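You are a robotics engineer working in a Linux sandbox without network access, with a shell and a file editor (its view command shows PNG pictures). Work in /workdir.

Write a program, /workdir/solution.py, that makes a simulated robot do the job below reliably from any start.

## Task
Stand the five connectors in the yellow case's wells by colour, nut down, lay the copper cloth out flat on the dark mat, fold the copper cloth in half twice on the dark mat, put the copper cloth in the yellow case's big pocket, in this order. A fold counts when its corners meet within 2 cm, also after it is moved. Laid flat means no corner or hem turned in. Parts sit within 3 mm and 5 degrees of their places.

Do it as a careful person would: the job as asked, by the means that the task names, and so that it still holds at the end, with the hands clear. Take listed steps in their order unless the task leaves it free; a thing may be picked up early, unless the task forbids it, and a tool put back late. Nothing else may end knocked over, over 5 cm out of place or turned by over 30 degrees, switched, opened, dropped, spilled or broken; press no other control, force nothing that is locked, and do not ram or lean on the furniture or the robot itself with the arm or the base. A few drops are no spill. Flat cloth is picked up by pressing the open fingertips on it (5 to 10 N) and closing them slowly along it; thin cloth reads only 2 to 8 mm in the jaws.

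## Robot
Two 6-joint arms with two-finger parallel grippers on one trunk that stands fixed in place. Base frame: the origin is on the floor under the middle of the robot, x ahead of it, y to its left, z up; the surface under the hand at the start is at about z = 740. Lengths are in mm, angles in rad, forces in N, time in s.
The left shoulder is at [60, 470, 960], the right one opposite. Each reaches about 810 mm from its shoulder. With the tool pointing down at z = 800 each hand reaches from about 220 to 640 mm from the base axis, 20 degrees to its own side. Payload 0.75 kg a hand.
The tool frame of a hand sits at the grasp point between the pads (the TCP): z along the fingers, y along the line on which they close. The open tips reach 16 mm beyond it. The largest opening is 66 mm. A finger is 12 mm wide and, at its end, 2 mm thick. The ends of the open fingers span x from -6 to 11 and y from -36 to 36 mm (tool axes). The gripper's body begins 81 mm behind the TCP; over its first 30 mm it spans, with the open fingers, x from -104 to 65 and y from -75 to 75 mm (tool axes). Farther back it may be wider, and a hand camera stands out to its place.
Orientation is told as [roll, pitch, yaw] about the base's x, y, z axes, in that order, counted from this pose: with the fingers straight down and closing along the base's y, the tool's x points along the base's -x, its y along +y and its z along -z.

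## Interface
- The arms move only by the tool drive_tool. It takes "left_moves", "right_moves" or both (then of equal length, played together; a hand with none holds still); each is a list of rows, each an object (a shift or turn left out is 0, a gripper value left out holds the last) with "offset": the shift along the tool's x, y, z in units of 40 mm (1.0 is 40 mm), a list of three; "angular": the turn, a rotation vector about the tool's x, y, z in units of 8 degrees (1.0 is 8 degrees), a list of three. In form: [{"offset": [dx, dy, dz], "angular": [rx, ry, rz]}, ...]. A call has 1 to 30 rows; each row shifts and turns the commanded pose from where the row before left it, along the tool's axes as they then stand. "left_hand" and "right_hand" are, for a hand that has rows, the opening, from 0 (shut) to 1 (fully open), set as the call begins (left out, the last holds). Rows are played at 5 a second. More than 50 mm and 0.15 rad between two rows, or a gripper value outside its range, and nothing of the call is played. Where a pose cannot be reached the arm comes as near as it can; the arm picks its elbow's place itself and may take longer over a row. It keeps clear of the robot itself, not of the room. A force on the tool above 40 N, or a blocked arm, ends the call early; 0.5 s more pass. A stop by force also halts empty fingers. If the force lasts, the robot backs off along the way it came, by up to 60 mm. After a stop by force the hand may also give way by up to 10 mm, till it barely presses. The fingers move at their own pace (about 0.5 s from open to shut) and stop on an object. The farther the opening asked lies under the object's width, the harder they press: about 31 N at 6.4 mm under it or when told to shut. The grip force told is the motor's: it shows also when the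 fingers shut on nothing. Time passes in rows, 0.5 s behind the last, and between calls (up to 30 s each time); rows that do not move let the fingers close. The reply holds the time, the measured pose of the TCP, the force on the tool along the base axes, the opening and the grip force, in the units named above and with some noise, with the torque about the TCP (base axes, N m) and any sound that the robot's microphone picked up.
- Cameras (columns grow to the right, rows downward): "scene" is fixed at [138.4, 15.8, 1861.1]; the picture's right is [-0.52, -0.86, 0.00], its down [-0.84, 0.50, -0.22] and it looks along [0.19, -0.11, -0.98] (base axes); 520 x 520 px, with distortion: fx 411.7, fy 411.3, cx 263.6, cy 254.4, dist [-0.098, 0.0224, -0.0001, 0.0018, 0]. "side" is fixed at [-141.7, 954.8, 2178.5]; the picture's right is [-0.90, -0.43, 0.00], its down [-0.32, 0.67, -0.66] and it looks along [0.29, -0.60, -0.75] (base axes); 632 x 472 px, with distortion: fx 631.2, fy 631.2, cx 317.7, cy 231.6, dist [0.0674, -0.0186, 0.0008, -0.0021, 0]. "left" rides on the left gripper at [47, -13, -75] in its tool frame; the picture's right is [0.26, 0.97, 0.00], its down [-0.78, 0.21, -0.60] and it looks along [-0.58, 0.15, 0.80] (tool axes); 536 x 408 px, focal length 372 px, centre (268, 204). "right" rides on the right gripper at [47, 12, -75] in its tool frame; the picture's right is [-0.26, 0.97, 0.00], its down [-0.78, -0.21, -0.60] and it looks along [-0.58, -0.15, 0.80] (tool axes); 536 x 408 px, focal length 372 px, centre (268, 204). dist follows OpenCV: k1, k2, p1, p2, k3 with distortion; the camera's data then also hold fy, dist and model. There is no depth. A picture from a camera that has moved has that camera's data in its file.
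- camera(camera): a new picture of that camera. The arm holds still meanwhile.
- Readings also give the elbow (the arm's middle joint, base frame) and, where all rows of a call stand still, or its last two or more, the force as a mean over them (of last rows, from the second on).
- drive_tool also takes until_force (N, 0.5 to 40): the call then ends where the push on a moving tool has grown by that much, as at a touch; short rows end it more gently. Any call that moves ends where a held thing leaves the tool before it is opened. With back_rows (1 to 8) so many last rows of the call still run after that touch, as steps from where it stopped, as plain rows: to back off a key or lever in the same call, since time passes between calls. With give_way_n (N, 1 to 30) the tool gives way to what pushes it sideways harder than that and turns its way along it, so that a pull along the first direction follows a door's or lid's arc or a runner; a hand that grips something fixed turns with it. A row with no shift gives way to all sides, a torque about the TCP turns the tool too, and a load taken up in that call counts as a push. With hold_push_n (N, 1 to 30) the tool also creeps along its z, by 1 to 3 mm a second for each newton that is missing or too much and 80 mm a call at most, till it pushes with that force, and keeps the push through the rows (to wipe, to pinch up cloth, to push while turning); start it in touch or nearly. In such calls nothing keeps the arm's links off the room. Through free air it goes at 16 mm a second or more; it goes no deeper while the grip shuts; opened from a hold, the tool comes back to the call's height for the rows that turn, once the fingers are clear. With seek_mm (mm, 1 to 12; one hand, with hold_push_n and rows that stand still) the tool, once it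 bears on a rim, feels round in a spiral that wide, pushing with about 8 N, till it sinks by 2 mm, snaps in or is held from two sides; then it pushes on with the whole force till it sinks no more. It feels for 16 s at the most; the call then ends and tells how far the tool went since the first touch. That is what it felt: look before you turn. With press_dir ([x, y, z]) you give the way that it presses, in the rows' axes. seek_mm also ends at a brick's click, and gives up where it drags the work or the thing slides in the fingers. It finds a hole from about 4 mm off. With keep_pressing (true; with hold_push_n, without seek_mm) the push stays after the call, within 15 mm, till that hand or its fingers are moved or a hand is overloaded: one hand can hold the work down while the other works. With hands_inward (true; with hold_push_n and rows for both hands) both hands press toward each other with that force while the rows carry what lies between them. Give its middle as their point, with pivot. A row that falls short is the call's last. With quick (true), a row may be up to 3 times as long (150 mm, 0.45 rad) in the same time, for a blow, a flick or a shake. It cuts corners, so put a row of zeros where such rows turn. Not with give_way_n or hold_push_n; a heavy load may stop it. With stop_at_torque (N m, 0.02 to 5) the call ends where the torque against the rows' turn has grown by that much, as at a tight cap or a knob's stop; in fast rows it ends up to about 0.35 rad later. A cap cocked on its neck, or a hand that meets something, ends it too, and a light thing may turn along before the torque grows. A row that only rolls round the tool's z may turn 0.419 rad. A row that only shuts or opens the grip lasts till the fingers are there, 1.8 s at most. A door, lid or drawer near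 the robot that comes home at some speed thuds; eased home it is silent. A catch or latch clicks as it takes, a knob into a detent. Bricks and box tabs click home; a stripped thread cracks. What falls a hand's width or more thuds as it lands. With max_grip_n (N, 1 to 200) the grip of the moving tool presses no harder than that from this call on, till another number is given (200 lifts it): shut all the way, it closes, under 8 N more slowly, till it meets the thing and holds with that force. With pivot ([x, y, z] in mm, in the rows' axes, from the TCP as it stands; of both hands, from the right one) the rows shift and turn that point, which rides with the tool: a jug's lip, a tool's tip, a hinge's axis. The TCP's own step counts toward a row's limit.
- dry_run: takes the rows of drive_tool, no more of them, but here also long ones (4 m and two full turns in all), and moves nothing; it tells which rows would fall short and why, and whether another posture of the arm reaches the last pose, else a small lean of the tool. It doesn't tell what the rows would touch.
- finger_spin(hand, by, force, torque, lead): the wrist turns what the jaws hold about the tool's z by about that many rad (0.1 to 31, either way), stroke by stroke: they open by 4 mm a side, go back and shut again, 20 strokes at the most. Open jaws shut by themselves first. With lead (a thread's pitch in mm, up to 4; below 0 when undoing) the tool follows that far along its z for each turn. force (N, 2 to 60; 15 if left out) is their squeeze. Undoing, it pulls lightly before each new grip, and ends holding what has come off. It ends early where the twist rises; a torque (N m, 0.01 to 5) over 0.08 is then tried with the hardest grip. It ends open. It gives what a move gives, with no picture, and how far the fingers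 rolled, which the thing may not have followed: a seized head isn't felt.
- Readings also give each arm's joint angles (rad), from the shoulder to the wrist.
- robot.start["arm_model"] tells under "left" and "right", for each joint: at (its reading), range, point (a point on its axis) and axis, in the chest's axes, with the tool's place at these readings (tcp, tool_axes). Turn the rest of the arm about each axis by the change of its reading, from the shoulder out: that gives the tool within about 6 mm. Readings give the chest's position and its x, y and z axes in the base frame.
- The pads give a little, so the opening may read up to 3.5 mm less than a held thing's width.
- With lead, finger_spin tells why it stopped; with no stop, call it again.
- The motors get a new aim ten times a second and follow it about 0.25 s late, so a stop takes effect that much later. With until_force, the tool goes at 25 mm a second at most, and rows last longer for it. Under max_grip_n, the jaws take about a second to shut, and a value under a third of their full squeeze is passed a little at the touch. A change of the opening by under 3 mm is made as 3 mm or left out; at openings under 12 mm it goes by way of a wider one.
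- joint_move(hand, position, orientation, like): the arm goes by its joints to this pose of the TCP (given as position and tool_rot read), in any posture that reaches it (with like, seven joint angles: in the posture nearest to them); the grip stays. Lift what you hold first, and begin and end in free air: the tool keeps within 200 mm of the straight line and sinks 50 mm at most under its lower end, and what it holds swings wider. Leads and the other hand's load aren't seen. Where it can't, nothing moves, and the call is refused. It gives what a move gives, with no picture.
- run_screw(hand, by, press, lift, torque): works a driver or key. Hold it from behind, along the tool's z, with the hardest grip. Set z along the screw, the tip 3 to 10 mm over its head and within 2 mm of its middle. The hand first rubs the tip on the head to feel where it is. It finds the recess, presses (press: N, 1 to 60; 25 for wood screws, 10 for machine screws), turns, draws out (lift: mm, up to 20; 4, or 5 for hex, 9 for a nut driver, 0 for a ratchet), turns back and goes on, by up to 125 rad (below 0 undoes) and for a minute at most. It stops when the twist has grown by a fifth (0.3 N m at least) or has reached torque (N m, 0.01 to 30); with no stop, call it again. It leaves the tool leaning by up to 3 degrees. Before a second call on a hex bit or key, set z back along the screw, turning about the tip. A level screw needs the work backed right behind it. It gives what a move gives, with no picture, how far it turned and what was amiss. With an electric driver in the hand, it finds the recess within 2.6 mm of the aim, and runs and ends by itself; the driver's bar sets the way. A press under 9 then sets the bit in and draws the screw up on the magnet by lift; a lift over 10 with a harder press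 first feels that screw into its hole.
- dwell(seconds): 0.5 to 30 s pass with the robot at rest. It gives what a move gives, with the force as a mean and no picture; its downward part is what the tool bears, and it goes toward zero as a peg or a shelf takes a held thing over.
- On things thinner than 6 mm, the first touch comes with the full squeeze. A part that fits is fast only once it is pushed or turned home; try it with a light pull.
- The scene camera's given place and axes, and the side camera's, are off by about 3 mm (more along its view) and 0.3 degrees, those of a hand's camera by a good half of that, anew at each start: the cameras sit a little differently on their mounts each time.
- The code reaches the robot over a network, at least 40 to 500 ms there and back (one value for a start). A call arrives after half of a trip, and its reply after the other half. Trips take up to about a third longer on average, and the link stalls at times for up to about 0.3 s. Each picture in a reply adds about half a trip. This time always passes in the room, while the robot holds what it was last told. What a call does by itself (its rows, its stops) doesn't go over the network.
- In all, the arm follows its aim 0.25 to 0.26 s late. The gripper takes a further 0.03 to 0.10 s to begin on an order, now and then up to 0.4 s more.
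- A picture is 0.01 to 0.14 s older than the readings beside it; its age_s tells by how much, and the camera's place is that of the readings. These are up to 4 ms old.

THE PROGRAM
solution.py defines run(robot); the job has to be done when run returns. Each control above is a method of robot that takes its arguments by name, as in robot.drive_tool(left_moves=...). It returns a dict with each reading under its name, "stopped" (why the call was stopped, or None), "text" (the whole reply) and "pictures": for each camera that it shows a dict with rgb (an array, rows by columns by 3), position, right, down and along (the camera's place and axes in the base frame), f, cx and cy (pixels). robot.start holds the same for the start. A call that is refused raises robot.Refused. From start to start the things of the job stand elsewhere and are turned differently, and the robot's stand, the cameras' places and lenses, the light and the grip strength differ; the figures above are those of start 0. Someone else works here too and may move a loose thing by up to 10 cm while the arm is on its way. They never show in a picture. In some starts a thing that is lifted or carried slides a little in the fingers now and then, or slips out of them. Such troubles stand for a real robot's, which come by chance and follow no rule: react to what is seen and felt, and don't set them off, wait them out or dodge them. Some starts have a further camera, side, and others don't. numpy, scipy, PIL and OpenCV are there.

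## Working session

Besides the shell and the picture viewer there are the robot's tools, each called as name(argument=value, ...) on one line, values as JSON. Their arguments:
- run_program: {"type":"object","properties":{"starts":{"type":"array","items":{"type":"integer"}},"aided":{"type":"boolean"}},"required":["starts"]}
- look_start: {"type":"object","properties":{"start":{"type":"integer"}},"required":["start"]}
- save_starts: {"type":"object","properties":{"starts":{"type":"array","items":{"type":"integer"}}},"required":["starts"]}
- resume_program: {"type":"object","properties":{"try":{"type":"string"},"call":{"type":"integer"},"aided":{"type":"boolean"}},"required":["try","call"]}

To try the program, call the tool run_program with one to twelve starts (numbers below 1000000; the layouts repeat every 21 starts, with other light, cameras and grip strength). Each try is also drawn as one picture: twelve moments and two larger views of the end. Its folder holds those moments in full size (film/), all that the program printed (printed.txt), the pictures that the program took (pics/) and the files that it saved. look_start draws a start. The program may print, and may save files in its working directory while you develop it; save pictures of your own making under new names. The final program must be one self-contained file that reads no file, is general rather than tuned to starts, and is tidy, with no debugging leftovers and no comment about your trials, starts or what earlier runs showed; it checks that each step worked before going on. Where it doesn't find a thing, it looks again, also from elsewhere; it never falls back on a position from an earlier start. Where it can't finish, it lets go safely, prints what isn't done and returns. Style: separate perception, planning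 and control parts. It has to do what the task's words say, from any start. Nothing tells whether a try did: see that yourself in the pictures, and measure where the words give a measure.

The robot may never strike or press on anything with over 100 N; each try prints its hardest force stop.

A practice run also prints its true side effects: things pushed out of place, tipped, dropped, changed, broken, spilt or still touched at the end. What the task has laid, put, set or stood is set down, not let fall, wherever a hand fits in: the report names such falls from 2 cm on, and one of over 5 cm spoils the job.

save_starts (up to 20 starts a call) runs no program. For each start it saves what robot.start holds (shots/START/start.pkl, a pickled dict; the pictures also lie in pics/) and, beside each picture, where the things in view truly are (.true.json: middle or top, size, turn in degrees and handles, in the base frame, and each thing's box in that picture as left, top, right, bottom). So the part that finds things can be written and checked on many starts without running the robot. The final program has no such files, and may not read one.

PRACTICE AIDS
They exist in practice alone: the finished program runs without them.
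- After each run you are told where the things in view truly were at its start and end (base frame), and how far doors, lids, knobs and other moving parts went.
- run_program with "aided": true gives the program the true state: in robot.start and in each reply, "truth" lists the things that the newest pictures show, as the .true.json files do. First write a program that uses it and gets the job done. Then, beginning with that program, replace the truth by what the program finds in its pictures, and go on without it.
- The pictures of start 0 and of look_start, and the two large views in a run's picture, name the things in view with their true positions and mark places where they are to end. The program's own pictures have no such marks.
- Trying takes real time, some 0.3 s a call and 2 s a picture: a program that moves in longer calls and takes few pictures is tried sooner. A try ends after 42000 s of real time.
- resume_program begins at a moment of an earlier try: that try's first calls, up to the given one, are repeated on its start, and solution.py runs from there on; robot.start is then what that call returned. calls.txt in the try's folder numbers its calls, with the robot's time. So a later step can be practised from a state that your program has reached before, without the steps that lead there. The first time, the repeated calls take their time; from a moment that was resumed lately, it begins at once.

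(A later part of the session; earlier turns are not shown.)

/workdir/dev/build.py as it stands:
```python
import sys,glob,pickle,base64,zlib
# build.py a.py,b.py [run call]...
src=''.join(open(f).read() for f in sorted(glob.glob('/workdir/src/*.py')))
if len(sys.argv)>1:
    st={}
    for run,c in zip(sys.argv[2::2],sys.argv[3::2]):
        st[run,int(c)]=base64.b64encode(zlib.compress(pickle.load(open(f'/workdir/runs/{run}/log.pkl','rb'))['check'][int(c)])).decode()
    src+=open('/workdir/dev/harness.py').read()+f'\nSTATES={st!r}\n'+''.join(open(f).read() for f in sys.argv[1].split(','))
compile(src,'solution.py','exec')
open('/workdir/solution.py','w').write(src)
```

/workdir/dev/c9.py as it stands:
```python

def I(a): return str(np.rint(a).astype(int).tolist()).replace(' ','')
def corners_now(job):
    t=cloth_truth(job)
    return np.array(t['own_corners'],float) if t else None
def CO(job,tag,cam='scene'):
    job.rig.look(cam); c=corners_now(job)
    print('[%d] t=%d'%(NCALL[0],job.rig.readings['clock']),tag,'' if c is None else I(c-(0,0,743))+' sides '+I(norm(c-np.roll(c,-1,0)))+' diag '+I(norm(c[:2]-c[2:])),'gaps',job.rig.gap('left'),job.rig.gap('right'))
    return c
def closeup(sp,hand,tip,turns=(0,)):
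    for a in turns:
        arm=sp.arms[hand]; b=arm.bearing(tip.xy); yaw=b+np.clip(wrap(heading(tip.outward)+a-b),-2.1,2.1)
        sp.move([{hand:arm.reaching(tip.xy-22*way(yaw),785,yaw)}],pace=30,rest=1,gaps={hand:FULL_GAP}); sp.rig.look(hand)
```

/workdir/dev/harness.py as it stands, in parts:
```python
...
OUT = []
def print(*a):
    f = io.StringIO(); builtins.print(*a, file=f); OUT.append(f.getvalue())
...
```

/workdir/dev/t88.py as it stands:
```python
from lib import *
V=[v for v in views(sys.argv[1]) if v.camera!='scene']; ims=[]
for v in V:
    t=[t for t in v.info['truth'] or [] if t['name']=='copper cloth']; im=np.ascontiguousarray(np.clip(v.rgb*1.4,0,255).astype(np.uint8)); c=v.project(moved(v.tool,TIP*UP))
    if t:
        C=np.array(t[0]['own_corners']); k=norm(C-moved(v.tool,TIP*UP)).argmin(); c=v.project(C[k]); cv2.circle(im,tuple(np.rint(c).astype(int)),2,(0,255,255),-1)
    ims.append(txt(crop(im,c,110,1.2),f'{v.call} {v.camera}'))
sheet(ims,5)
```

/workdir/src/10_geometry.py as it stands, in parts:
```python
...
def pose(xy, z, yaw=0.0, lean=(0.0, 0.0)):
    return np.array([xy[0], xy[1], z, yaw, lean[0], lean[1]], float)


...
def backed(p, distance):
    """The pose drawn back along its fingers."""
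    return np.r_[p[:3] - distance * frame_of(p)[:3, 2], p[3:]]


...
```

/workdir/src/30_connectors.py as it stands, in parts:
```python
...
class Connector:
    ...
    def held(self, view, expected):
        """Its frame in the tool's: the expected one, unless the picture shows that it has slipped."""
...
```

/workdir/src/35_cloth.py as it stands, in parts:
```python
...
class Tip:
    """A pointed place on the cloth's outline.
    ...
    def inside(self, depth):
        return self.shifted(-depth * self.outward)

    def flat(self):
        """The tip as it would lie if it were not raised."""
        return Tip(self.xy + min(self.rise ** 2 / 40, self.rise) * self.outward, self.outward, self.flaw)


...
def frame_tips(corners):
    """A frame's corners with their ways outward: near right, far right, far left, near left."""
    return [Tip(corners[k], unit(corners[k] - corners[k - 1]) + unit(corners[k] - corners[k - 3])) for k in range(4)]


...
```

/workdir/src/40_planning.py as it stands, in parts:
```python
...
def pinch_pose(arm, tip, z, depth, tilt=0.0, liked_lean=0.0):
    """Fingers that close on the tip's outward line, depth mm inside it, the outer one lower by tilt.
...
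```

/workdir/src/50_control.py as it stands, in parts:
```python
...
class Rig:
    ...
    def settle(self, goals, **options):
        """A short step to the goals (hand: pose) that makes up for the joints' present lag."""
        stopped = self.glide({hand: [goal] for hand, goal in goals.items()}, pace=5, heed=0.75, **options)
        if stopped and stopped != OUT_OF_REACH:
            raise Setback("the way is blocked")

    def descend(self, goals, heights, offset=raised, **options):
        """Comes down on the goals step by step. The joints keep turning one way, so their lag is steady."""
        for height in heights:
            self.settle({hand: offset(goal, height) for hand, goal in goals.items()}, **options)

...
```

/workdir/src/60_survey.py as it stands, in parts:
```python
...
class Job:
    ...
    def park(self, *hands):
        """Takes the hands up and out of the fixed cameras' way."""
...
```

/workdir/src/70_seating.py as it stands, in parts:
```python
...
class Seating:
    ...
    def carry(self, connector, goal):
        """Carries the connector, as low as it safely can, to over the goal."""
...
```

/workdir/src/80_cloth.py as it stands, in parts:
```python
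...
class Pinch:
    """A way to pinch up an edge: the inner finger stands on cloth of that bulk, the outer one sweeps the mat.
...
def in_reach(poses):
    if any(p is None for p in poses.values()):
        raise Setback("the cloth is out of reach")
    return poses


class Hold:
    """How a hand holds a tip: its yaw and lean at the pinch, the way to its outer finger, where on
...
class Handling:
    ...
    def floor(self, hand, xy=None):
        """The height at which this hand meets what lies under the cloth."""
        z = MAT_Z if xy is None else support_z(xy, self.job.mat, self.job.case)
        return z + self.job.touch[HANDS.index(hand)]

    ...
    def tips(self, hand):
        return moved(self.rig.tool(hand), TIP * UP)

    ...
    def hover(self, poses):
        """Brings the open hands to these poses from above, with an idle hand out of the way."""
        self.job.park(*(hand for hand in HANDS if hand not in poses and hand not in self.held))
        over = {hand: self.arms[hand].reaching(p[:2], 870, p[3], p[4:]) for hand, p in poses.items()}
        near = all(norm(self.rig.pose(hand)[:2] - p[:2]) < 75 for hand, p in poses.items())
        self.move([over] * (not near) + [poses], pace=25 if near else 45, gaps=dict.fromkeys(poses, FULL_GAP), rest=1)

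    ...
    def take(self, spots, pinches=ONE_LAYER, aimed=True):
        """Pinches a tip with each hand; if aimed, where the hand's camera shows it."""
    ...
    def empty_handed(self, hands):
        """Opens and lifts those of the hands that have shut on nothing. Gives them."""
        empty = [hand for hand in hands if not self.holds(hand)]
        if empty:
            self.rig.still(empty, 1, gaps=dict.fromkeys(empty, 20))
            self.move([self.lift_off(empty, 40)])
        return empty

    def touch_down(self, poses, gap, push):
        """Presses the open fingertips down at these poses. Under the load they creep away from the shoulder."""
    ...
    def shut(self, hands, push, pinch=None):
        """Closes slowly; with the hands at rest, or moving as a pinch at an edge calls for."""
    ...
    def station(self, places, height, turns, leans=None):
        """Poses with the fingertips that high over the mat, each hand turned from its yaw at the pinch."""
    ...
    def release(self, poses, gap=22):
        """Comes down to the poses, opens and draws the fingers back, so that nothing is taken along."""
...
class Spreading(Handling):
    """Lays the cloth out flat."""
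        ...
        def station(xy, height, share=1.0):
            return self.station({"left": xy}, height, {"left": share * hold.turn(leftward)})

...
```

View /workdir/pics/a.png

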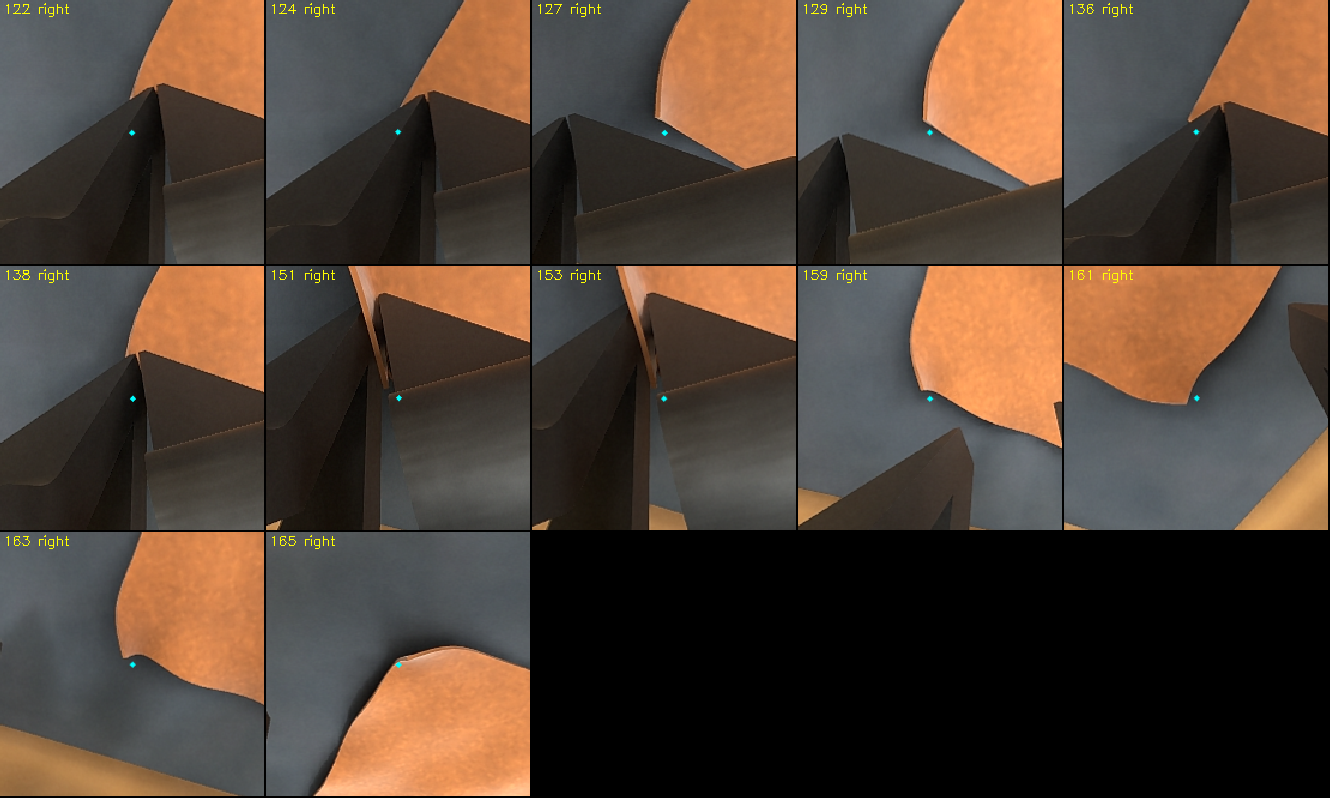

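```bash
cd /workdir/dev; cat > e52.py <<'E'
def unkink(sp,hand,hinge,far,low,tilt=0.25,gap=34):
    rig=sp.rig; job=sp.job
    poses=in_reach({hand:pinch_pose(sp.arms[hand],hinge,sp.floor(hand)+gap/2*np.sin(tilt),0,tilt)})
    sp.hover({hand:backed(poses[hand],42)}); rig.descend(poses,[30,20],backed)
    sp.touch_down(poses,gap,3); sp.held[hand]=Hold(rig.pose(hand),gap,hinge); CO(job,'touch '+I(sp.tips(hand))+' for '+I(hinge.xy),hand)
    sp.shut([hand],3); CO(job,'shut '+I(sp.tips(hand)),hand)
    if sp.empty_handed([hand]): sp.held.clear(); return
    xy=sp.tips(hand)[:2]
    def over(run,h,t=0.0): return sp.station({hand:xy-run*hinge.outward},h,{hand:0.0},{hand:-t*hinge.outward})
    arc=[over(6,16,.2),over(25,40,.1),over(70,54),over(far-18,max(42,low))]
    sp.carry(arc+[over(far,low+8)],pace=20); rig.settle(over(far,low)); CO(job,'over '+I(sp.tips(hand)),hand)
    sp.carry(arc[:0:-1],pace=20); sp.release(over(5,14,.45)); return CO(job,'released',hand)
def experiment(job):
    sp=Spreading(job); rig=job.rig
    F=np.array([[257,-166],[576,-169],[595,152],[265,156]],float); T=frame_tips(F)
    hinge=Tip((567,-156),T[1].outward)
    for far,low in ((100,45),(135,18)):
        c=unkink(sp,'right',hinge,far,low); closeup(sp,'right',T[1].inside(12),(1.5,))
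        if c is None or c[1,2]<747: break
        hinge=Tip(c[1,:2],T[1].outward).inside(np.sqrt(max(0,196-(c[1,2]-743)**2)))
    job.park('right')
    unkink(sp,'left',Tip((272,145),T[3].outward),135,18); closeup(sp,'left',T[3].inside(12),(0,1.5))
    builtins.print(''.join(OUT))
E
python3 build.py c9.py,e52.py 062_start116 115
```

```text
(no output)
```

resume_program(try="062_start116", call=115, aided=true)

```text
start 116: the program ran to its end; ended at 310 s after 66 calls; force stops 0; side effects: none; picture: runs/068_start116/film.png
truly, at the start (base frame, mm): red attenuator middle [337.0, -535.0, 768.0], turned -47.0 degrees; orange attenuator middle [242.0, -434.0, 768.0], turned 10.0 degrees; blue attenuator middle [241.0, -276.0, 768.0], turned -82.0 degrees; white finned load middle [252.0, -501.0, 769.0], turned -94.0 degrees; green stub aerial middle [251.0, -336.0, 780.0], turned -102.0 degrees; copper cloth middle [482.0, 247.0, 759.0], its own corners [[527.0, 341.0, 746.0], [482.0, 265.0, 741.0], [417.0, 141.0, 743.0], [543.0, 295.0, 741.0]], 22% lying open; dark mat top [430.0, -30.0, 742.0], turned -90.0 degrees; yellow case's big pocket top [465.0, -375.0, 744.0], turned -90.0 degrees; yellow case middle [435.0, -375.0, 757.0], turned -90.0 degrees
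truly, at the end (base frame, mm): red attenuator middle [337.0, -535.0, 768.0], turned -47.0 degrees; orange attenuator middle [242.0, -434.0, 768.0], turned 10.0 degrees; blue attenuator middle [241.0, -276.0, 768.0], turned -82.0 degrees; white finned load middle [252.0, -501.0, 769.0], turned -94.0 degrees; green stub aerial middle [251.0, -336.0, 780.0], turned -102.0 degrees; copper cloth middle [420.0, -4.0, 743.0], its own corners [[255.0, -159.0, 743.0], [570.0, -163.0, 752.0], [585.0, 154.0, 743.0], [263.0, 153.0, 746.0]], 99% lying open; dark mat top [430.0, -30.0, 742.0], turned -90.0 degrees; yellow case's big pocket top [465.0, -375.0, 744.0], turned -90.0 degrees
resumed ('062_start116', 115) 204.6 204.9
[125] t=224 touch [570,-153,747] for [567,-156] [[257,-160,9],[566,-154,11],[590,151,1],[271,144,10]] sides [309,306,319,304] diag [456,419] gaps 65.9 33.8
[128] t=231 shut [571,-155,743] [[257,-160,9],[567,-158,9],[590,151,1],[271,144,10]] sides [310,310,319,304] diag [456,423] gaps 65.9 1.3
[131] t=235 over [502,-82,786] [[257,-160,9],[497,-84,53],[590,151,1],[271,144,10]] sides [256,258,319,304] diag [456,324] gaps 65.9 1.3
[138] t=244 released [[257,-160,9],[571,-164,7],[590,151,1],[271,144,10]] sides [314,316,319,304] diag [456,430] gaps 65.9 22.2
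[148] t=255 touch [567,-151,747] for [563,-155] [[257,-160,9],[571,-164,7],[590,151,1],[271,144,10]] sides [314,316,319,304] diag [456,430] gaps 65.9 33.9
[151] t=262 shut [567,-153,743] [[257,-160,9],[564,-157,10],[590,151,1],[271,144,10]] sides [307,309,319,304] diag [456,420] gaps 65.9 1.4
[154] t=266 over [475,-54,761] [[257,-160,9],[471,-55,28],[590,151,1],[271,144,10]] sides [239,239,319,304] diag [456,283] gaps 65.9 1.3
[161] t=276 released [[257,-160,9],[570,-163,9],[590,151,1],[271,144,10]] sides [313,315,319,304] diag [456,429] gaps 65.9 22.1
[172] t=296 touch [272,144,747] for [272,145] [[257,-160,9],[570,-163,9],[590,151,1],[271,144,10]] sides [313,315,319,304] diag [456,429] gaps 34.2 65.8
[175] t=302 shut [272,145,744] [[255,-159,0],[570,-163,9],[585,154,0],[268,150,-1]] sides [315,317,317,309] diag [455,435] gaps 0.0 65.8
```

```bash
cd /workdir/dev; python3 t88.py 068_start116
```

```text
(no output)
```

View /workdir/pics/a.png

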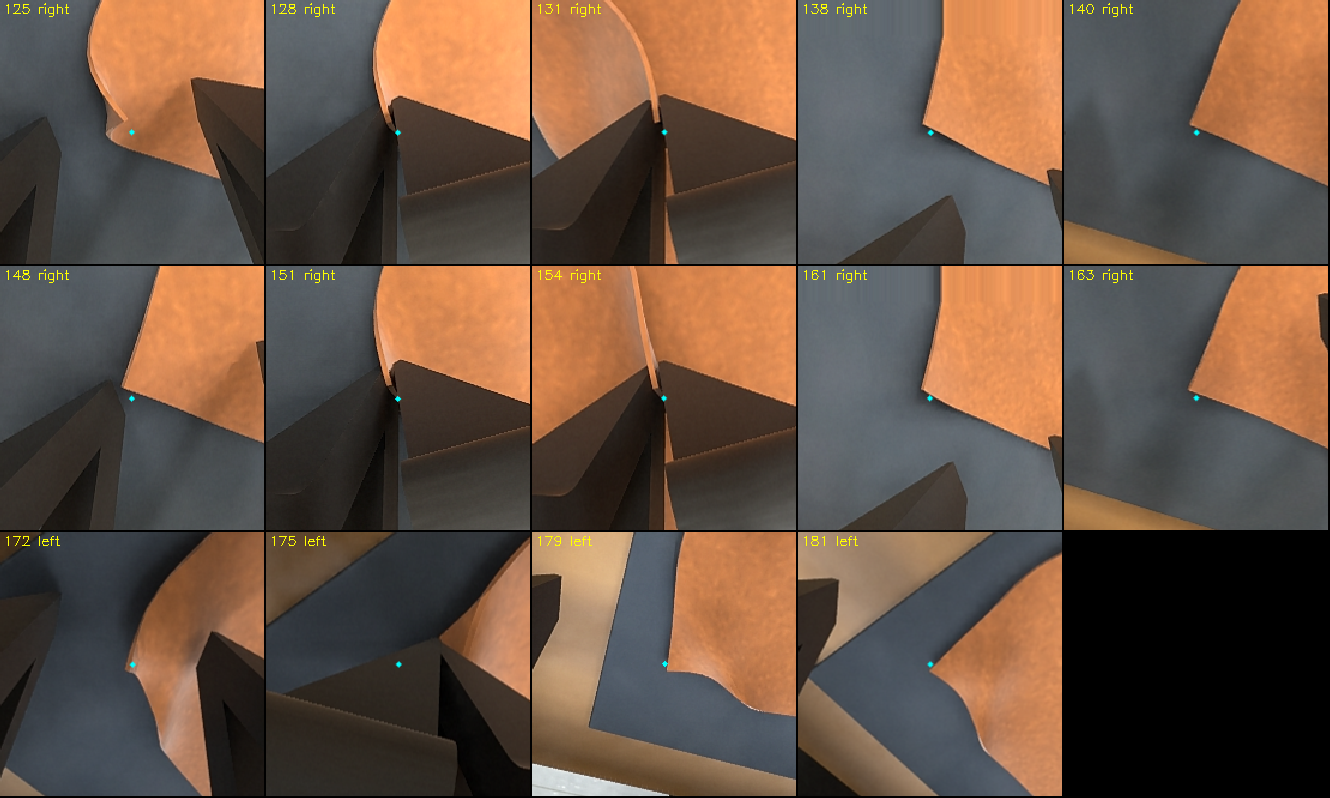

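```bash
cd /workdir/dev; python3 - <<'E'
s=open('e52.py').read()
s=s[:s.index('def experiment')]+'''def experiment(job):
    sp=Spreading(job); rig=job.rig; hand='right'
    F=np.array([[257,-166],[576,-169],[595,152],[265,156]],float); T=frame_tips(F)
    c=unkink(sp,'right',Tip((567,-156),T[1].outward),150,8); closeup(sp,'right',T[1].inside(12),(1.5,))
    for pinch in (Pinch(26,5,5),Pinch(38,12,5)):
        tip=Tip(c[1,:2],T[1].outward,rise=c[1,2]-743).flat()
        try: sp.take({hand:tip},[pinch],aimed=False)
        except Setback as e: print(e); sp.held.clear(); c=CO(job,'missed',hand); continue
        CO(job,'pinched '+I(sp.tips(hand)),hand); xy=sp.tips(hand)[:2]
        def over(run,h,t=0.0): return sp.station({hand:xy-run*tip.outward},h,{hand:0.0},{hand:-t*tip.outward})
        sp.carry([over(6,16),over(30,50,.3),over(70,80,.6)],pace=20); CO(job,'raised '+I(sp.tips(hand)),hand)
        sp.carry([over(30,50,.5)],pace=20)
        sp.release(over(4,17,.5)); c=CO(job,'released',hand); closeup(sp,hand,T[1].inside(12),(1.5,))
    builtins.print(''.join(OUT))
'''
open('e53.py','w').write(s)
E
python3 build.py c9.py,e53.py 062_start116 115
```

```text
(no output)
```

resume_program(try="062_start116", call=115, aided=true)

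```text
start 116: the program ran to its end; ended at 299 s after 68 calls; force stops 0; side effects: none; picture: runs/069_start116/film.png
truly, at the start (base frame, mm): red attenuator middle [337.0, -535.0, 768.0], turned -47.0 degrees; orange attenuator middle [242.0, -434.0, 768.0], turned 10.0 degrees; blue attenuator middle [241.0, -276.0, 768.0], turned -82.0 degrees; white finned load middle [252.0, -501.0, 769.0], turned -94.0 degrees; green stub aerial middle [251.0, -336.0, 780.0], turned -102.0 degrees; copper cloth middle [482.0, 247.0, 759.0], its own corners [[527.0, 341.0, 746.0], [482.0, 265.0, 741.0], [417.0, 141.0, 743.0], [543.0, 295.0, 741.0]], 22% lying open; dark mat top [430.0, -30.0, 742.0], turned -90.0 degrees; yellow case's big pocket top [465.0, -375.0, 744.0], turned -90.0 degrees; yellow case middle [435.0, -375.0, 757.0], turned -90.0 degrees
truly, at the end (base frame, mm): red attenuator middle [337.0, -535.0, 768.0], turned -47.0 degrees; orange attenuator middle [242.0, -434.0, 768.0], turned 10.0 degrees; blue attenuator middle [241.0, -276.0, 768.0], turned -82.0 degrees; white finned load middle [252.0, -501.0, 769.0], turned -94.0 degrees; green stub aerial middle [251.0, -336.0, 780.0], turned -102.0 degrees; copper cloth middle [422.0, -6.0, 744.0], its own corners [[257.0, -160.0, 751.0], [571.0, -159.0, 757.0], [590.0, 151.0, 744.0], [271.0, 144.0, 753.0]], 97% lying open; dark mat top [430.0, -30.0, 742.0], turned -90.0 degrees; yellow case middle [435.0, -375.0, 757.0], turned -90.0 degrees; leaflet middle [787.0, -1.0, 873.0], turned -86.0 degrees
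resumed ('062_start116', 115) 204.6 204.9
[125] t=224 touch [570,-150,747] for [567,-156] [[257,-160,9],[566,-154,11],[590,151,1],[271,144,10]] sides [309,306,319,304] diag [456,419] gaps 65.9 33.4
[128] t=231 shut [571,-149,744] [[257,-160,10],[567,-155,11],[590,151,1],[271,144,10]] sides [310,307,319,304] diag [456,421] gaps 65.9 1.6
[131] t=235 over [470,-41,751] [[257,-160,10],[464,-44,19],[590,151,1],[271,144,10]] sides [237,233,319,304] diag [456,270] gaps 65.9 1.4
[138] t=244 released [[257,-160,10],[571,-162,9],[590,151,1],[271,144,10]] sides [314,314,319,304] diag [456,429] gaps 65.9 22.4
[150] t=259 pinched [567,-151,743] [[257,-160,10],[562,-153,8],[590,151,1],[271,144,10]] sides [305,305,319,304] diag [456,416] gaps 65.9 1.4
[152] t=261 raised [514,-98,805] [[257,-160,10],[511,-103,68],[590,151,1],[271,144,10]] sides [267,274,319,304] diag [456,349] gaps 65.9 1.3
[159] t=270 released [[257,-160,10],[572,-162,7],[590,151,1],[271,144,10]] sides [315,314,319,304] diag [456,429] gaps 65.9 22.2
[172] t=285 pinched [556,-140,743] [[257,-160,10],[561,-133,14],[590,151,1],[271,144,10]] sides [305,286,319,304] diag [456,401] gaps 65.9 1.8
[174] t=287 raised [502,-89,803] [[257,-160,10],[511,-88,73],[590,151,1],[271,144,10]] sides [271,262,319,304] diag [456,340] gaps 65.9 1.4
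[181] t=296 released [[257,-160,8],[571,-159,14],[590,151,1],[271,144,10]] sides [314,311,319,304] diag [456,426] gaps 65.9 21.4
```

```bash
cd /workdir/dev; python3 t88.py 069_start116
```

```text
(no output)
```

View /workdir/pics/a.png

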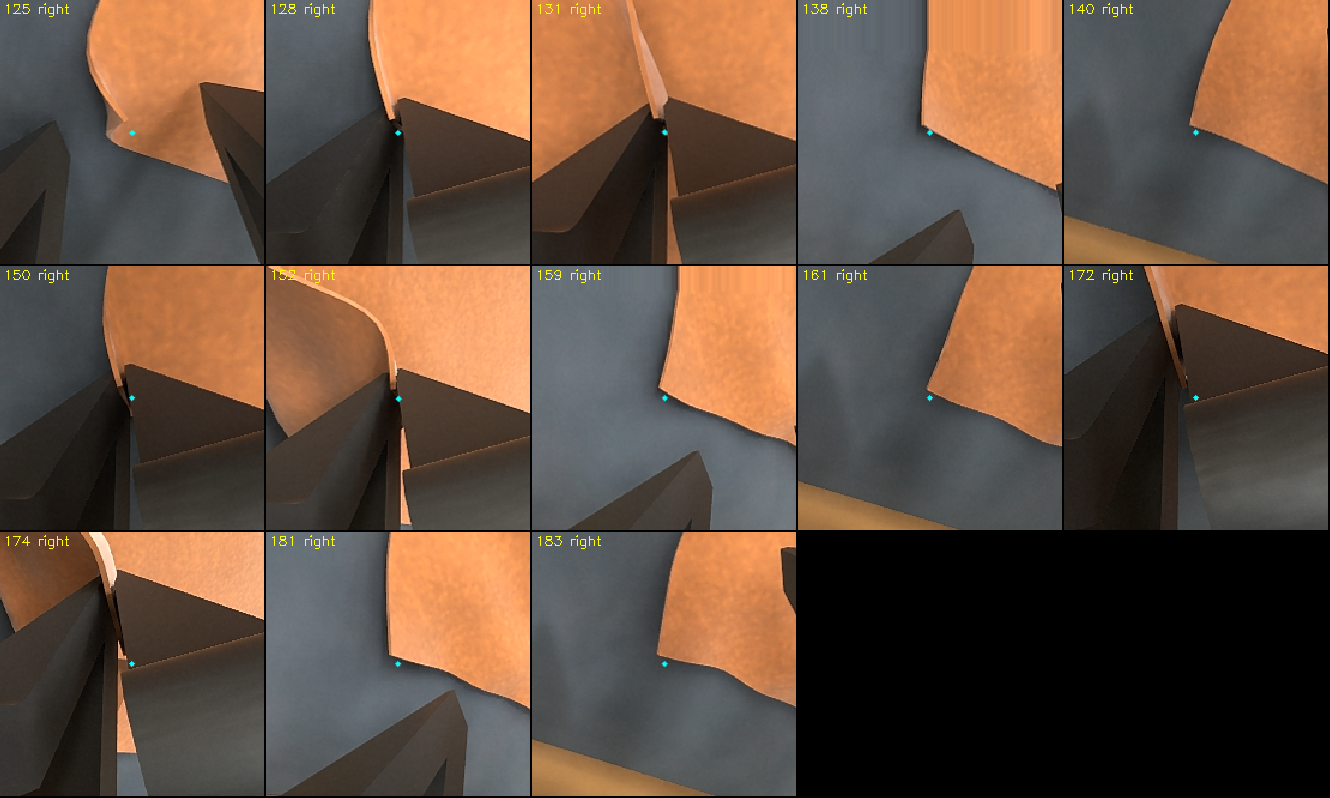

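```bash
cd /workdir; ls old; for f in dev/old_80_cloth.py dev/old2_80_cloth.py old/*/80_cloth.py; do echo "$f: $(grep -c . $f) $(grep -o 'def [a-z_]*' $f | sed 's/def //' | tr '\n' ' ' | sed 's/.*\(lay_by_edge.*\)/\1/')"; done; cat sum.txt | tail -30 | cut -c1-200
```

```text
src_051
src_055
src_056
src_057
src_058
src_059
src_061
src_062
src_064
src_065
dev/old_80_cloth.py: 252 lay_by_edge places brush over step drop_hold carry_over station fold_once fold_again stow station 
dev/old2_80_cloth.py: 323 lay_by_edge places brush over as_given fold poses ends sight within_reach landing fold_once fold_again stow station 
old/src_051/80_cloth.py: 359 lay_by_edge over brush over sight fold_once station tow fold_again station smooth_down stow station 
old/src_055/80_cloth.py: 345 lay_by_edge over brush over find_hems drape station over halve bare_lower_hem quarter stow station beyond_wall 
old/src_056/80_cloth.py: 374 lay_by_edge over iron pin_down stroke find_hems drape station over take_hems halve quarter stow station beyond_wall 
old/src_057/80_cloth.py: 379 lay_by_edge over iron pin_down stroke take_hems find_hems drape station over halve quarter stow station beyond_wall 
old/src_058/80_cloth.py: 399 lay_by_edge over iron pin_down stroke find_hems peel take_lower_layer station drape station over halve quarter stow station beyond_wall 
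old/src_059/80_cloth.py: 413 lay_by_edge over smooth pin_down brush over find_hems peel take_lower_layer station drape station over halve quarter take_packet station square_up over stow beyond_wall 
old/src_061/80_cloth.py: 431 lay_by_edge over smooth pin_down brush over find_hems peel take_lower_layer station drape station over halve quarter take_packet station square_up stow beyond_wall 
old/src_062/80_cloth.py: 493 lay_by_edge over find_dents smooth pin_down brush over find_hems peel take_lower_layer station drape station over halve quarter take_fold under take_packet station look_at_stack draw_top square_up stow beyond_wall 
old/src_064/80_cloth.py: 501 lay_by_edge over look_at_corners smooth at stroke find_hems peel take_lower_layer station drape station over halve quarter take_fold under take_packet station look_at_stack look_at_strip draw_top square_up stow beyond_wall 
old/src_065/80_cloth.py: 517 lay_by_edge over look_at_corners smooth pin_down brush over find_hems peel take_lower_layer station drape station over halve quarter take_fold under take_packet station look_at_stack look_at_strip draw_top square_up stow beyond_wall 
     red attenuator {'centre': [328.0, -505.0, 768.0], 'size': [20.0, 20.0, 56.0], 'yaw': 9.0, 'tilt': 0, 'foot_top_z': [740.0, 797.0]}
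     orange attenuator {'centre': [275.0, -492.0, 768.0], 'size': [20.0, 20.0, 56.0], 'yaw': 2.0, 'tilt': 0, 'foot_top_z': [740.0, 797.0]}
     blue attenuator {'centre': [241.0, -216.0, 768.0], 'size': [20.0, 20.0, 56.0], 'yaw': -95.0, 'tilt': 0, 'foot_top_z': [740.0, 797.0]}
     white finned load {'centre': [422.0, -517.0, 769.0], 'size': [32.0, 32.0, 58.0], 'yaw': 180.0, 'tilt': 0, 'foot_top_z': [740.0, 798.0]}
     green stub aerial {'centre': [250.0, -301.0, 780.0], 'size': [20.0, 20.0, 80.0], 'yaw': 69.0, 'tilt': 0, 'foot_top_z': [740.0, 820.0]}
     copper cloth {'centre': [376.0, 340.0, 760.0], 'corners': [[365.0, 229.0, 769.0], [441.0, 421.0, 741.0], [357.0, 440.0, 748.0], [291.0, 270.0, 741.0]], 'top_z': 795.0, 'own_corners': [[441.0, 421
     dark mat {'top': [430.0, 20.0, 742.0], 'size': [410.0, 410.0], 'yaw': -90.0}
     yellow case's big pocket {'top': [465.0, -325.0, 744.0], 'size': [220.0, 223.0], 'yaw': -90.0}
     yellow case {'centre': [435.0, -325.0, 757.0], 'size': [226.0, 290.0, 34.0], 'yaw': -90.0, 'tilt': 0, 'foot_top_z': [740.0, 774.0]}
     leaflet {'centre': [772.0, -65.0, 873.0], 'size': [420.0, 193.0, 265.0], 'yaw': -89.0, 'tilt': 0, 'foot_top_z': [740.0, 1005.0]}
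19 ['scene', 'right', 'left', 'side'] L [283.0, -51.5, 950.6] R [315.2, -490.5, 1037.8] chest [0.1, 0.0, 959.9] [1.0, 0.0, 0.0] sh [60.0, 470.0, 0.0] [60.0, -470.0, 0.0] cam [  74.9   90.7 2203.5] 522
     red attenuator {'centre': [233.0, -478.0, 768.0], 'size': [20.0, 20.0, 56.0], 'yaw': 39.0, 'tilt': 0, 'foot_top_z': [740.0, 797.0]}
     orange attenuator {'centre': [247.0, -398.0, 768.0], 'size': [20.0, 20.0, 56.0], 'yaw': -79.0, 'tilt': 0, 'foot_top_z': [740.0, 797.0]}
     blue attenuator {'centre': [223.0, -313.0, 768.0], 'size': [20.0, 20.0, 56.0], 'yaw': -94.0, 'tilt': 0, 'foot_top_z': [740.0, 797.0]}
     white finned load {'centre': [384.0, -555.0, 769.0], 'size': [32.0, 32.0, 58.0], 'yaw': 66.0, 'tilt': 0, 'foot_top_z': [740.0, 798.0]}
     green stub aerial {'centre': [242.0, -560.0, 780.0], 'size': [20.0, 20.0, 80.0], 'yaw': 35.0, 'tilt': 0, 'foot_top_z': [740.0, 820.0]}
     copper cloth {'centre': [353.0, 261.0, 761.0], 'corners': [[320.0, 138.0, 758.0], [437.0, 315.0, 753.0], [318.0, 331.0, 769.0], [264.0, 173.0, 743.0]], 'top_z': 798.0, 'own_corners': [[437.0, 315
     dark mat {'top': [430.0, -30.0, 742.0], 'size': [410.0, 410.0], 'yaw': -90.0}
     yellow case's big pocket {'top': [465.0, -375.0, 744.0], 'size': [220.0, 223.0], 'yaw': -90.0}
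     yellow case {'centre': [435.0, -375.0, 757.0], 'size': [226.0, 290.0, 34.0], 'yaw': -90.0, 'tilt': 0, 'foot_top_z': [740.0, 774.0]}
20 ['scene', 'right', 'left', 'side'] L [287.2, -25.2, 976.2] R [424.4, -408.8, 1042.9] chest [-0.1, -0.0, 959.9] [1.0, -0.0004, 0.0] sh [60.0, 470.0, 0.0] [60.0, -470.0, 0.0] cam [  51.6 -207.1 1844.
     red attenuator {'centre': [308.0, -556.0, 768.0], 'size': [20.0, 20.0, 56.0], 'yaw': 43.0, 'tilt': 0, 'foot_top_z': [740.0, 797.0]}
     orange attenuator {'centre': [226.0, -360.0, 768.0], 'size': [20.0, 20.0, 56.0], 'yaw': -122.0, 'tilt': 0, 'foot_top_z': [740.0, 797.0]}
     blue attenuator {'centre': [222.0, -280.0, 768.0], 'size': [20.0, 20.0, 56.0], 'yaw': -91.0, 'tilt': 0, 'foot_top_z': [740.0, 797.0]}
     white finned load {'centre': [253.0, -453.0, 769.0], 'size': [32.0, 32.0, 58.0], 'yaw': -92.0, 'tilt': 0, 'foot_top_z': [740.0, 798.0]}
     green stub aerial {'centre': [261.0, -313.0, 780.0], 'size': [20.0, 20.0, 80.0], 'yaw': 127.0, 'tilt': 0, 'foot_top_z': [740.0, 820.0]}
     copper cloth {'centre': [410.0, 294.0, 760.0], 'corners': [[391.0, 161.0, 743.0], [469.0, 370.0, 744.0], [360.0, 371.0, 762.0], [325.0, 206.0, 741.0]], 'top_z': 799.0, 'own_corners': [[469.0, 370
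     dark mat {'top': [430.0, -30.0, 742.0], 'size': [410.0, 410.0], 'yaw': -90.0}
     yellow case's big pocket {'top': [465.0, -375.0, 744.0], 'size': [220.0, 223.0], 'yaw': -90.0}
     yellow case {'centre': [435.0, -375.0, 757.0], 'size': [226.0, 290.0, 34.0], 'yaw': -90.0, 'tilt': 0, 'foot_top_z': [740.0, 774.0]}
```

```bash
cd /workdir; sed -n '/^class Folding/,/def stow/p' old/src_051/80_cloth.py; for d in runs/05[0-4]_*; do echo -n "$d: "; grep -h 'MEET' $d/log.txt 2>/dev/null | tr -s ' ' | tr '\n' ' '; echo; done | head -60
```

```text
class Folding(Handling):
    """Folds the flat cloth twice and puts it into the pocket."""

    # The way of a fold is a low roof, so that the half that lies still stays: share of the way, and of it as height.
    ROOF = [(0.03, 0.05), (0.25, 0.27), (0.5, 0.42), (0.72, 0.30), (0.88, 0.18)]
    SIGHT = 40.0

    def sight(self, hand, tip, slack):
        """The target as the hand over it sees it; None if it doesn't."""
        return tip_near(self.rig.look(hand), Tip(tip.xy, tip.outward, rise=3), self.floor(hand), slack)

    def fold_once(self, shape):
        """Lays the far half on the near half."""
        near_right, far_right, far_left, near_left = (Tip(shape.farthest(tip.outward).xy, tip.outward)
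                                                      for tip in corner_tips(shape.frame()))
        targets = {"left": near_left, "right": near_right}
        self.take({"left": far_left, "right": far_right})
        starts = {hand: self.tips(hand)[:2] for hand in HANDS}
        ends = {hand: self.held[hand].place(tip, OTHER_FACE) for hand, tip in targets.items()}
        span = norm(sum(ends[hand] - starts[hand] for hand in HANDS)) / 2

        def station(share, rise):
            turns = {hand: min(1.0, 1.3 * share) * self.held[hand].turn(targets[hand].outward, OTHER_FACE) for hand in HANDS}
            leans = {hand: (1 - share) * turned(self.held[hand].lean, turns[hand])
                     - max(0.0, 2 * share - 1) * self.LAY_TILT * targets[hand].outward for hand in HANDS}
            return self.station({hand: starts[hand] + share * (ends[hand] - starts[hand]) for hand in HANDS},
                                rise * span + 4, turns, leans)

        self.carry([station(*step) for step in self.ROOF]
                   + [self.over(targets, OTHER_FACE, self.SIGHT, self.LAY_TILT, (8, 0))], pace=16, rest=1)
        self.targets = targets = {hand: self.sight(hand, tip, 20) or tip for hand, tip in targets.items()}
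        self.lay_down(targets, OTHER_FACE)

    def tow(self, shape, way_to_go):
        """Draws the strip to the left by the middle of its left end."""
        far_left, near_left = shape.frame()[2:]
        end = Tip((far_left + near_left) / 2, left_of(far_left - near_left))
        self.take({"left": end}, TWO_LAYERS, blind=["left"])
        target = {"left": end.shifted(way_to_go * end.outward)}
        self.carry([self.lift_off(["left"], 12), self.over(target, SAME_FACE, 25, self.LAY_TILT)], pace=10)
        self.lay_down(target, SAME_FACE)

    def fold_again(self, shape):
        """Lays the right half on the left half, after drawing the strip to where both hands reach its left end.

        The left hand has the loose corners, the right hand the end of the crease. They lean apart to make room.
        """
        near_right, far_right, far_left, near_left = corner_tips(shape.frame())
        along = unit(far_left.xy - far_right.xy)
        far_left.outward, far_right.outward = (unit(side * along - 0.42 * left_of(along)) for side in (1, -1))
        near_right, near_left = (Tip(shape.farthest(tip.outward).xy, tip.outward) for tip in (near_right, near_left))
        self.take({"left": near_right, "right": far_right}, TWO_LAYERS, blind=["right"], leans={"left": 0.3, "right": -0.24})
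        draw = max(0.0, near_left.xy[1] - max(35, self.job.mat[1] + 40))
        targets = {"left": near_left.shifted(-draw * along), "right": far_left.shifted(-draw * along)}
        starts = {hand: self.tips(hand)[:2] for hand in HANDS}

        def station(short, height, share):
            """The hands that far short of their landing."""
            turns = {hand: share * self.held[hand].turn(targets[hand].outward, OTHER_FACE) for hand in HANDS}
            leans = {"left": (1 - share) * self.held["left"].lean - share * self.LAY_TILT * targets["left"].outward,
                     "right": (1 - share) * self.held["right"].lean + share * np.array([0.0, 0.3])}
            return self.station({hand: self.held[hand].place(targets[hand], OTHER_FACE) - short * along for hand in HANDS},
                                height, turns, leans)

        span = (self.held["left"].place(targets["left"], OTHER_FACE) - starts["left"]) @ along + draw
        self.carry([self.lift_off(HANDS, 20), station(0.88 * span - 0.85 * draw, 70, 0.1), station(0.75 * span, 140, 0.2),
                    station(0.5 * span, 0.44 * span, 0.6), station(0.3 * span, 0.31 * span, 0.9),
                    station(30, self.SIGHT + 8, 1.0)], pace=16, rest=1)
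        for slack, short in ((45, 8), (14, None)):
            seen = self.sight("left", targets["left"], slack)
            if seen is None:
                raise Setback("the corner to fold onto does not show")
            targets = {hand: tip.shifted(seen.xy - targets["left"].xy) for hand, tip in targets.items()}
            if short:
                self.rig.settle(station(short, self.SIGHT - 5, 1.0))
        self.targets = targets
        self.rig.settle(station(0, self.LAY_HEIGHT + 16, 1.0))
        self.release({"left": station(0, self.LAY_HEIGHT + 4, 1.0)["left"]})
        self.job.park("left")
        self.smooth_down("right", targets["right"])

    def smooth_down(self, hand, tip):
        """Lays a tip that the hand can't tilt for: it lets go upright and strokes the tip outward."""
        self.rig.descend(self.over({hand: tip}, OTHER_FACE, 22), [10, 0])
        self.rig.still([hand], 1, gaps={hand: 26})
        away = self.over({hand: tip}, OTHER_FACE, 28, shift=40 * tip.outward)
        self.move([away, {hand: raised(away[hand], 50)}], pace=12)
        del self.held[hand]

    def stow(self, shape):
runs/050_start12: 
runs/050_start13: 
runs/050_start14: 
runs/050_start15: 
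runs/050_start16: 
runs/050_start17: 
runs/050_start18: 
runs/050_start19: 
runs/050_start20: 
runs/050_start21: 
runs/050_start22: 
runs/050_start23: 
runs/051_start12:  MEET xy 26 xyz 29 
runs/051_start13:  MEET xy 48 xyz 55  MEET xy 38 xyz 41 
runs/051_start14:  MEET xy 30 xyz 36  MEET xy 33 xyz 37 
runs/051_start15: 
runs/051_start16:  MEET xy 17 xyz 21  MEET xy 23 xyz 26 
runs/051_start17:  MEET xy 54 xyz 55  MEET xy 53 xyz 54  MEET xy 53 xyz 55  MEET xy 64 xyz 64 
runs/051_start18:  MEET xy 42 xyz 53 
runs/051_start19:  MEET xy 11 xyz 15 
runs/051_start20:  MEET xy 36 xyz 36 
runs/051_start21:  MEET xy 27 xyz 29 
runs/051_start22:  MEET xy 16 xyz 17 
runs/051_start23:  MEET xy 26 xyz 33  MEET xy 37 xyz 46  MEET xy 39 xyz 42 
runs/052_start22:  MEET xy 316 xyz 316  MEET xy 12 xyz 12  MEET xy 120 xyz 120  MEET xy 199 xyz 199 
runs/053_start12:  MEET xy 316 xyz 316  MEET xy 6 xyz 8  MEET xy 129 xyz 129  MEET xy 184 xyz 184 
runs/054_start12:  MEET xy 316 xyz 316  MEET xy 6 xyz 6  MEET xy 13 xyz 13 
```

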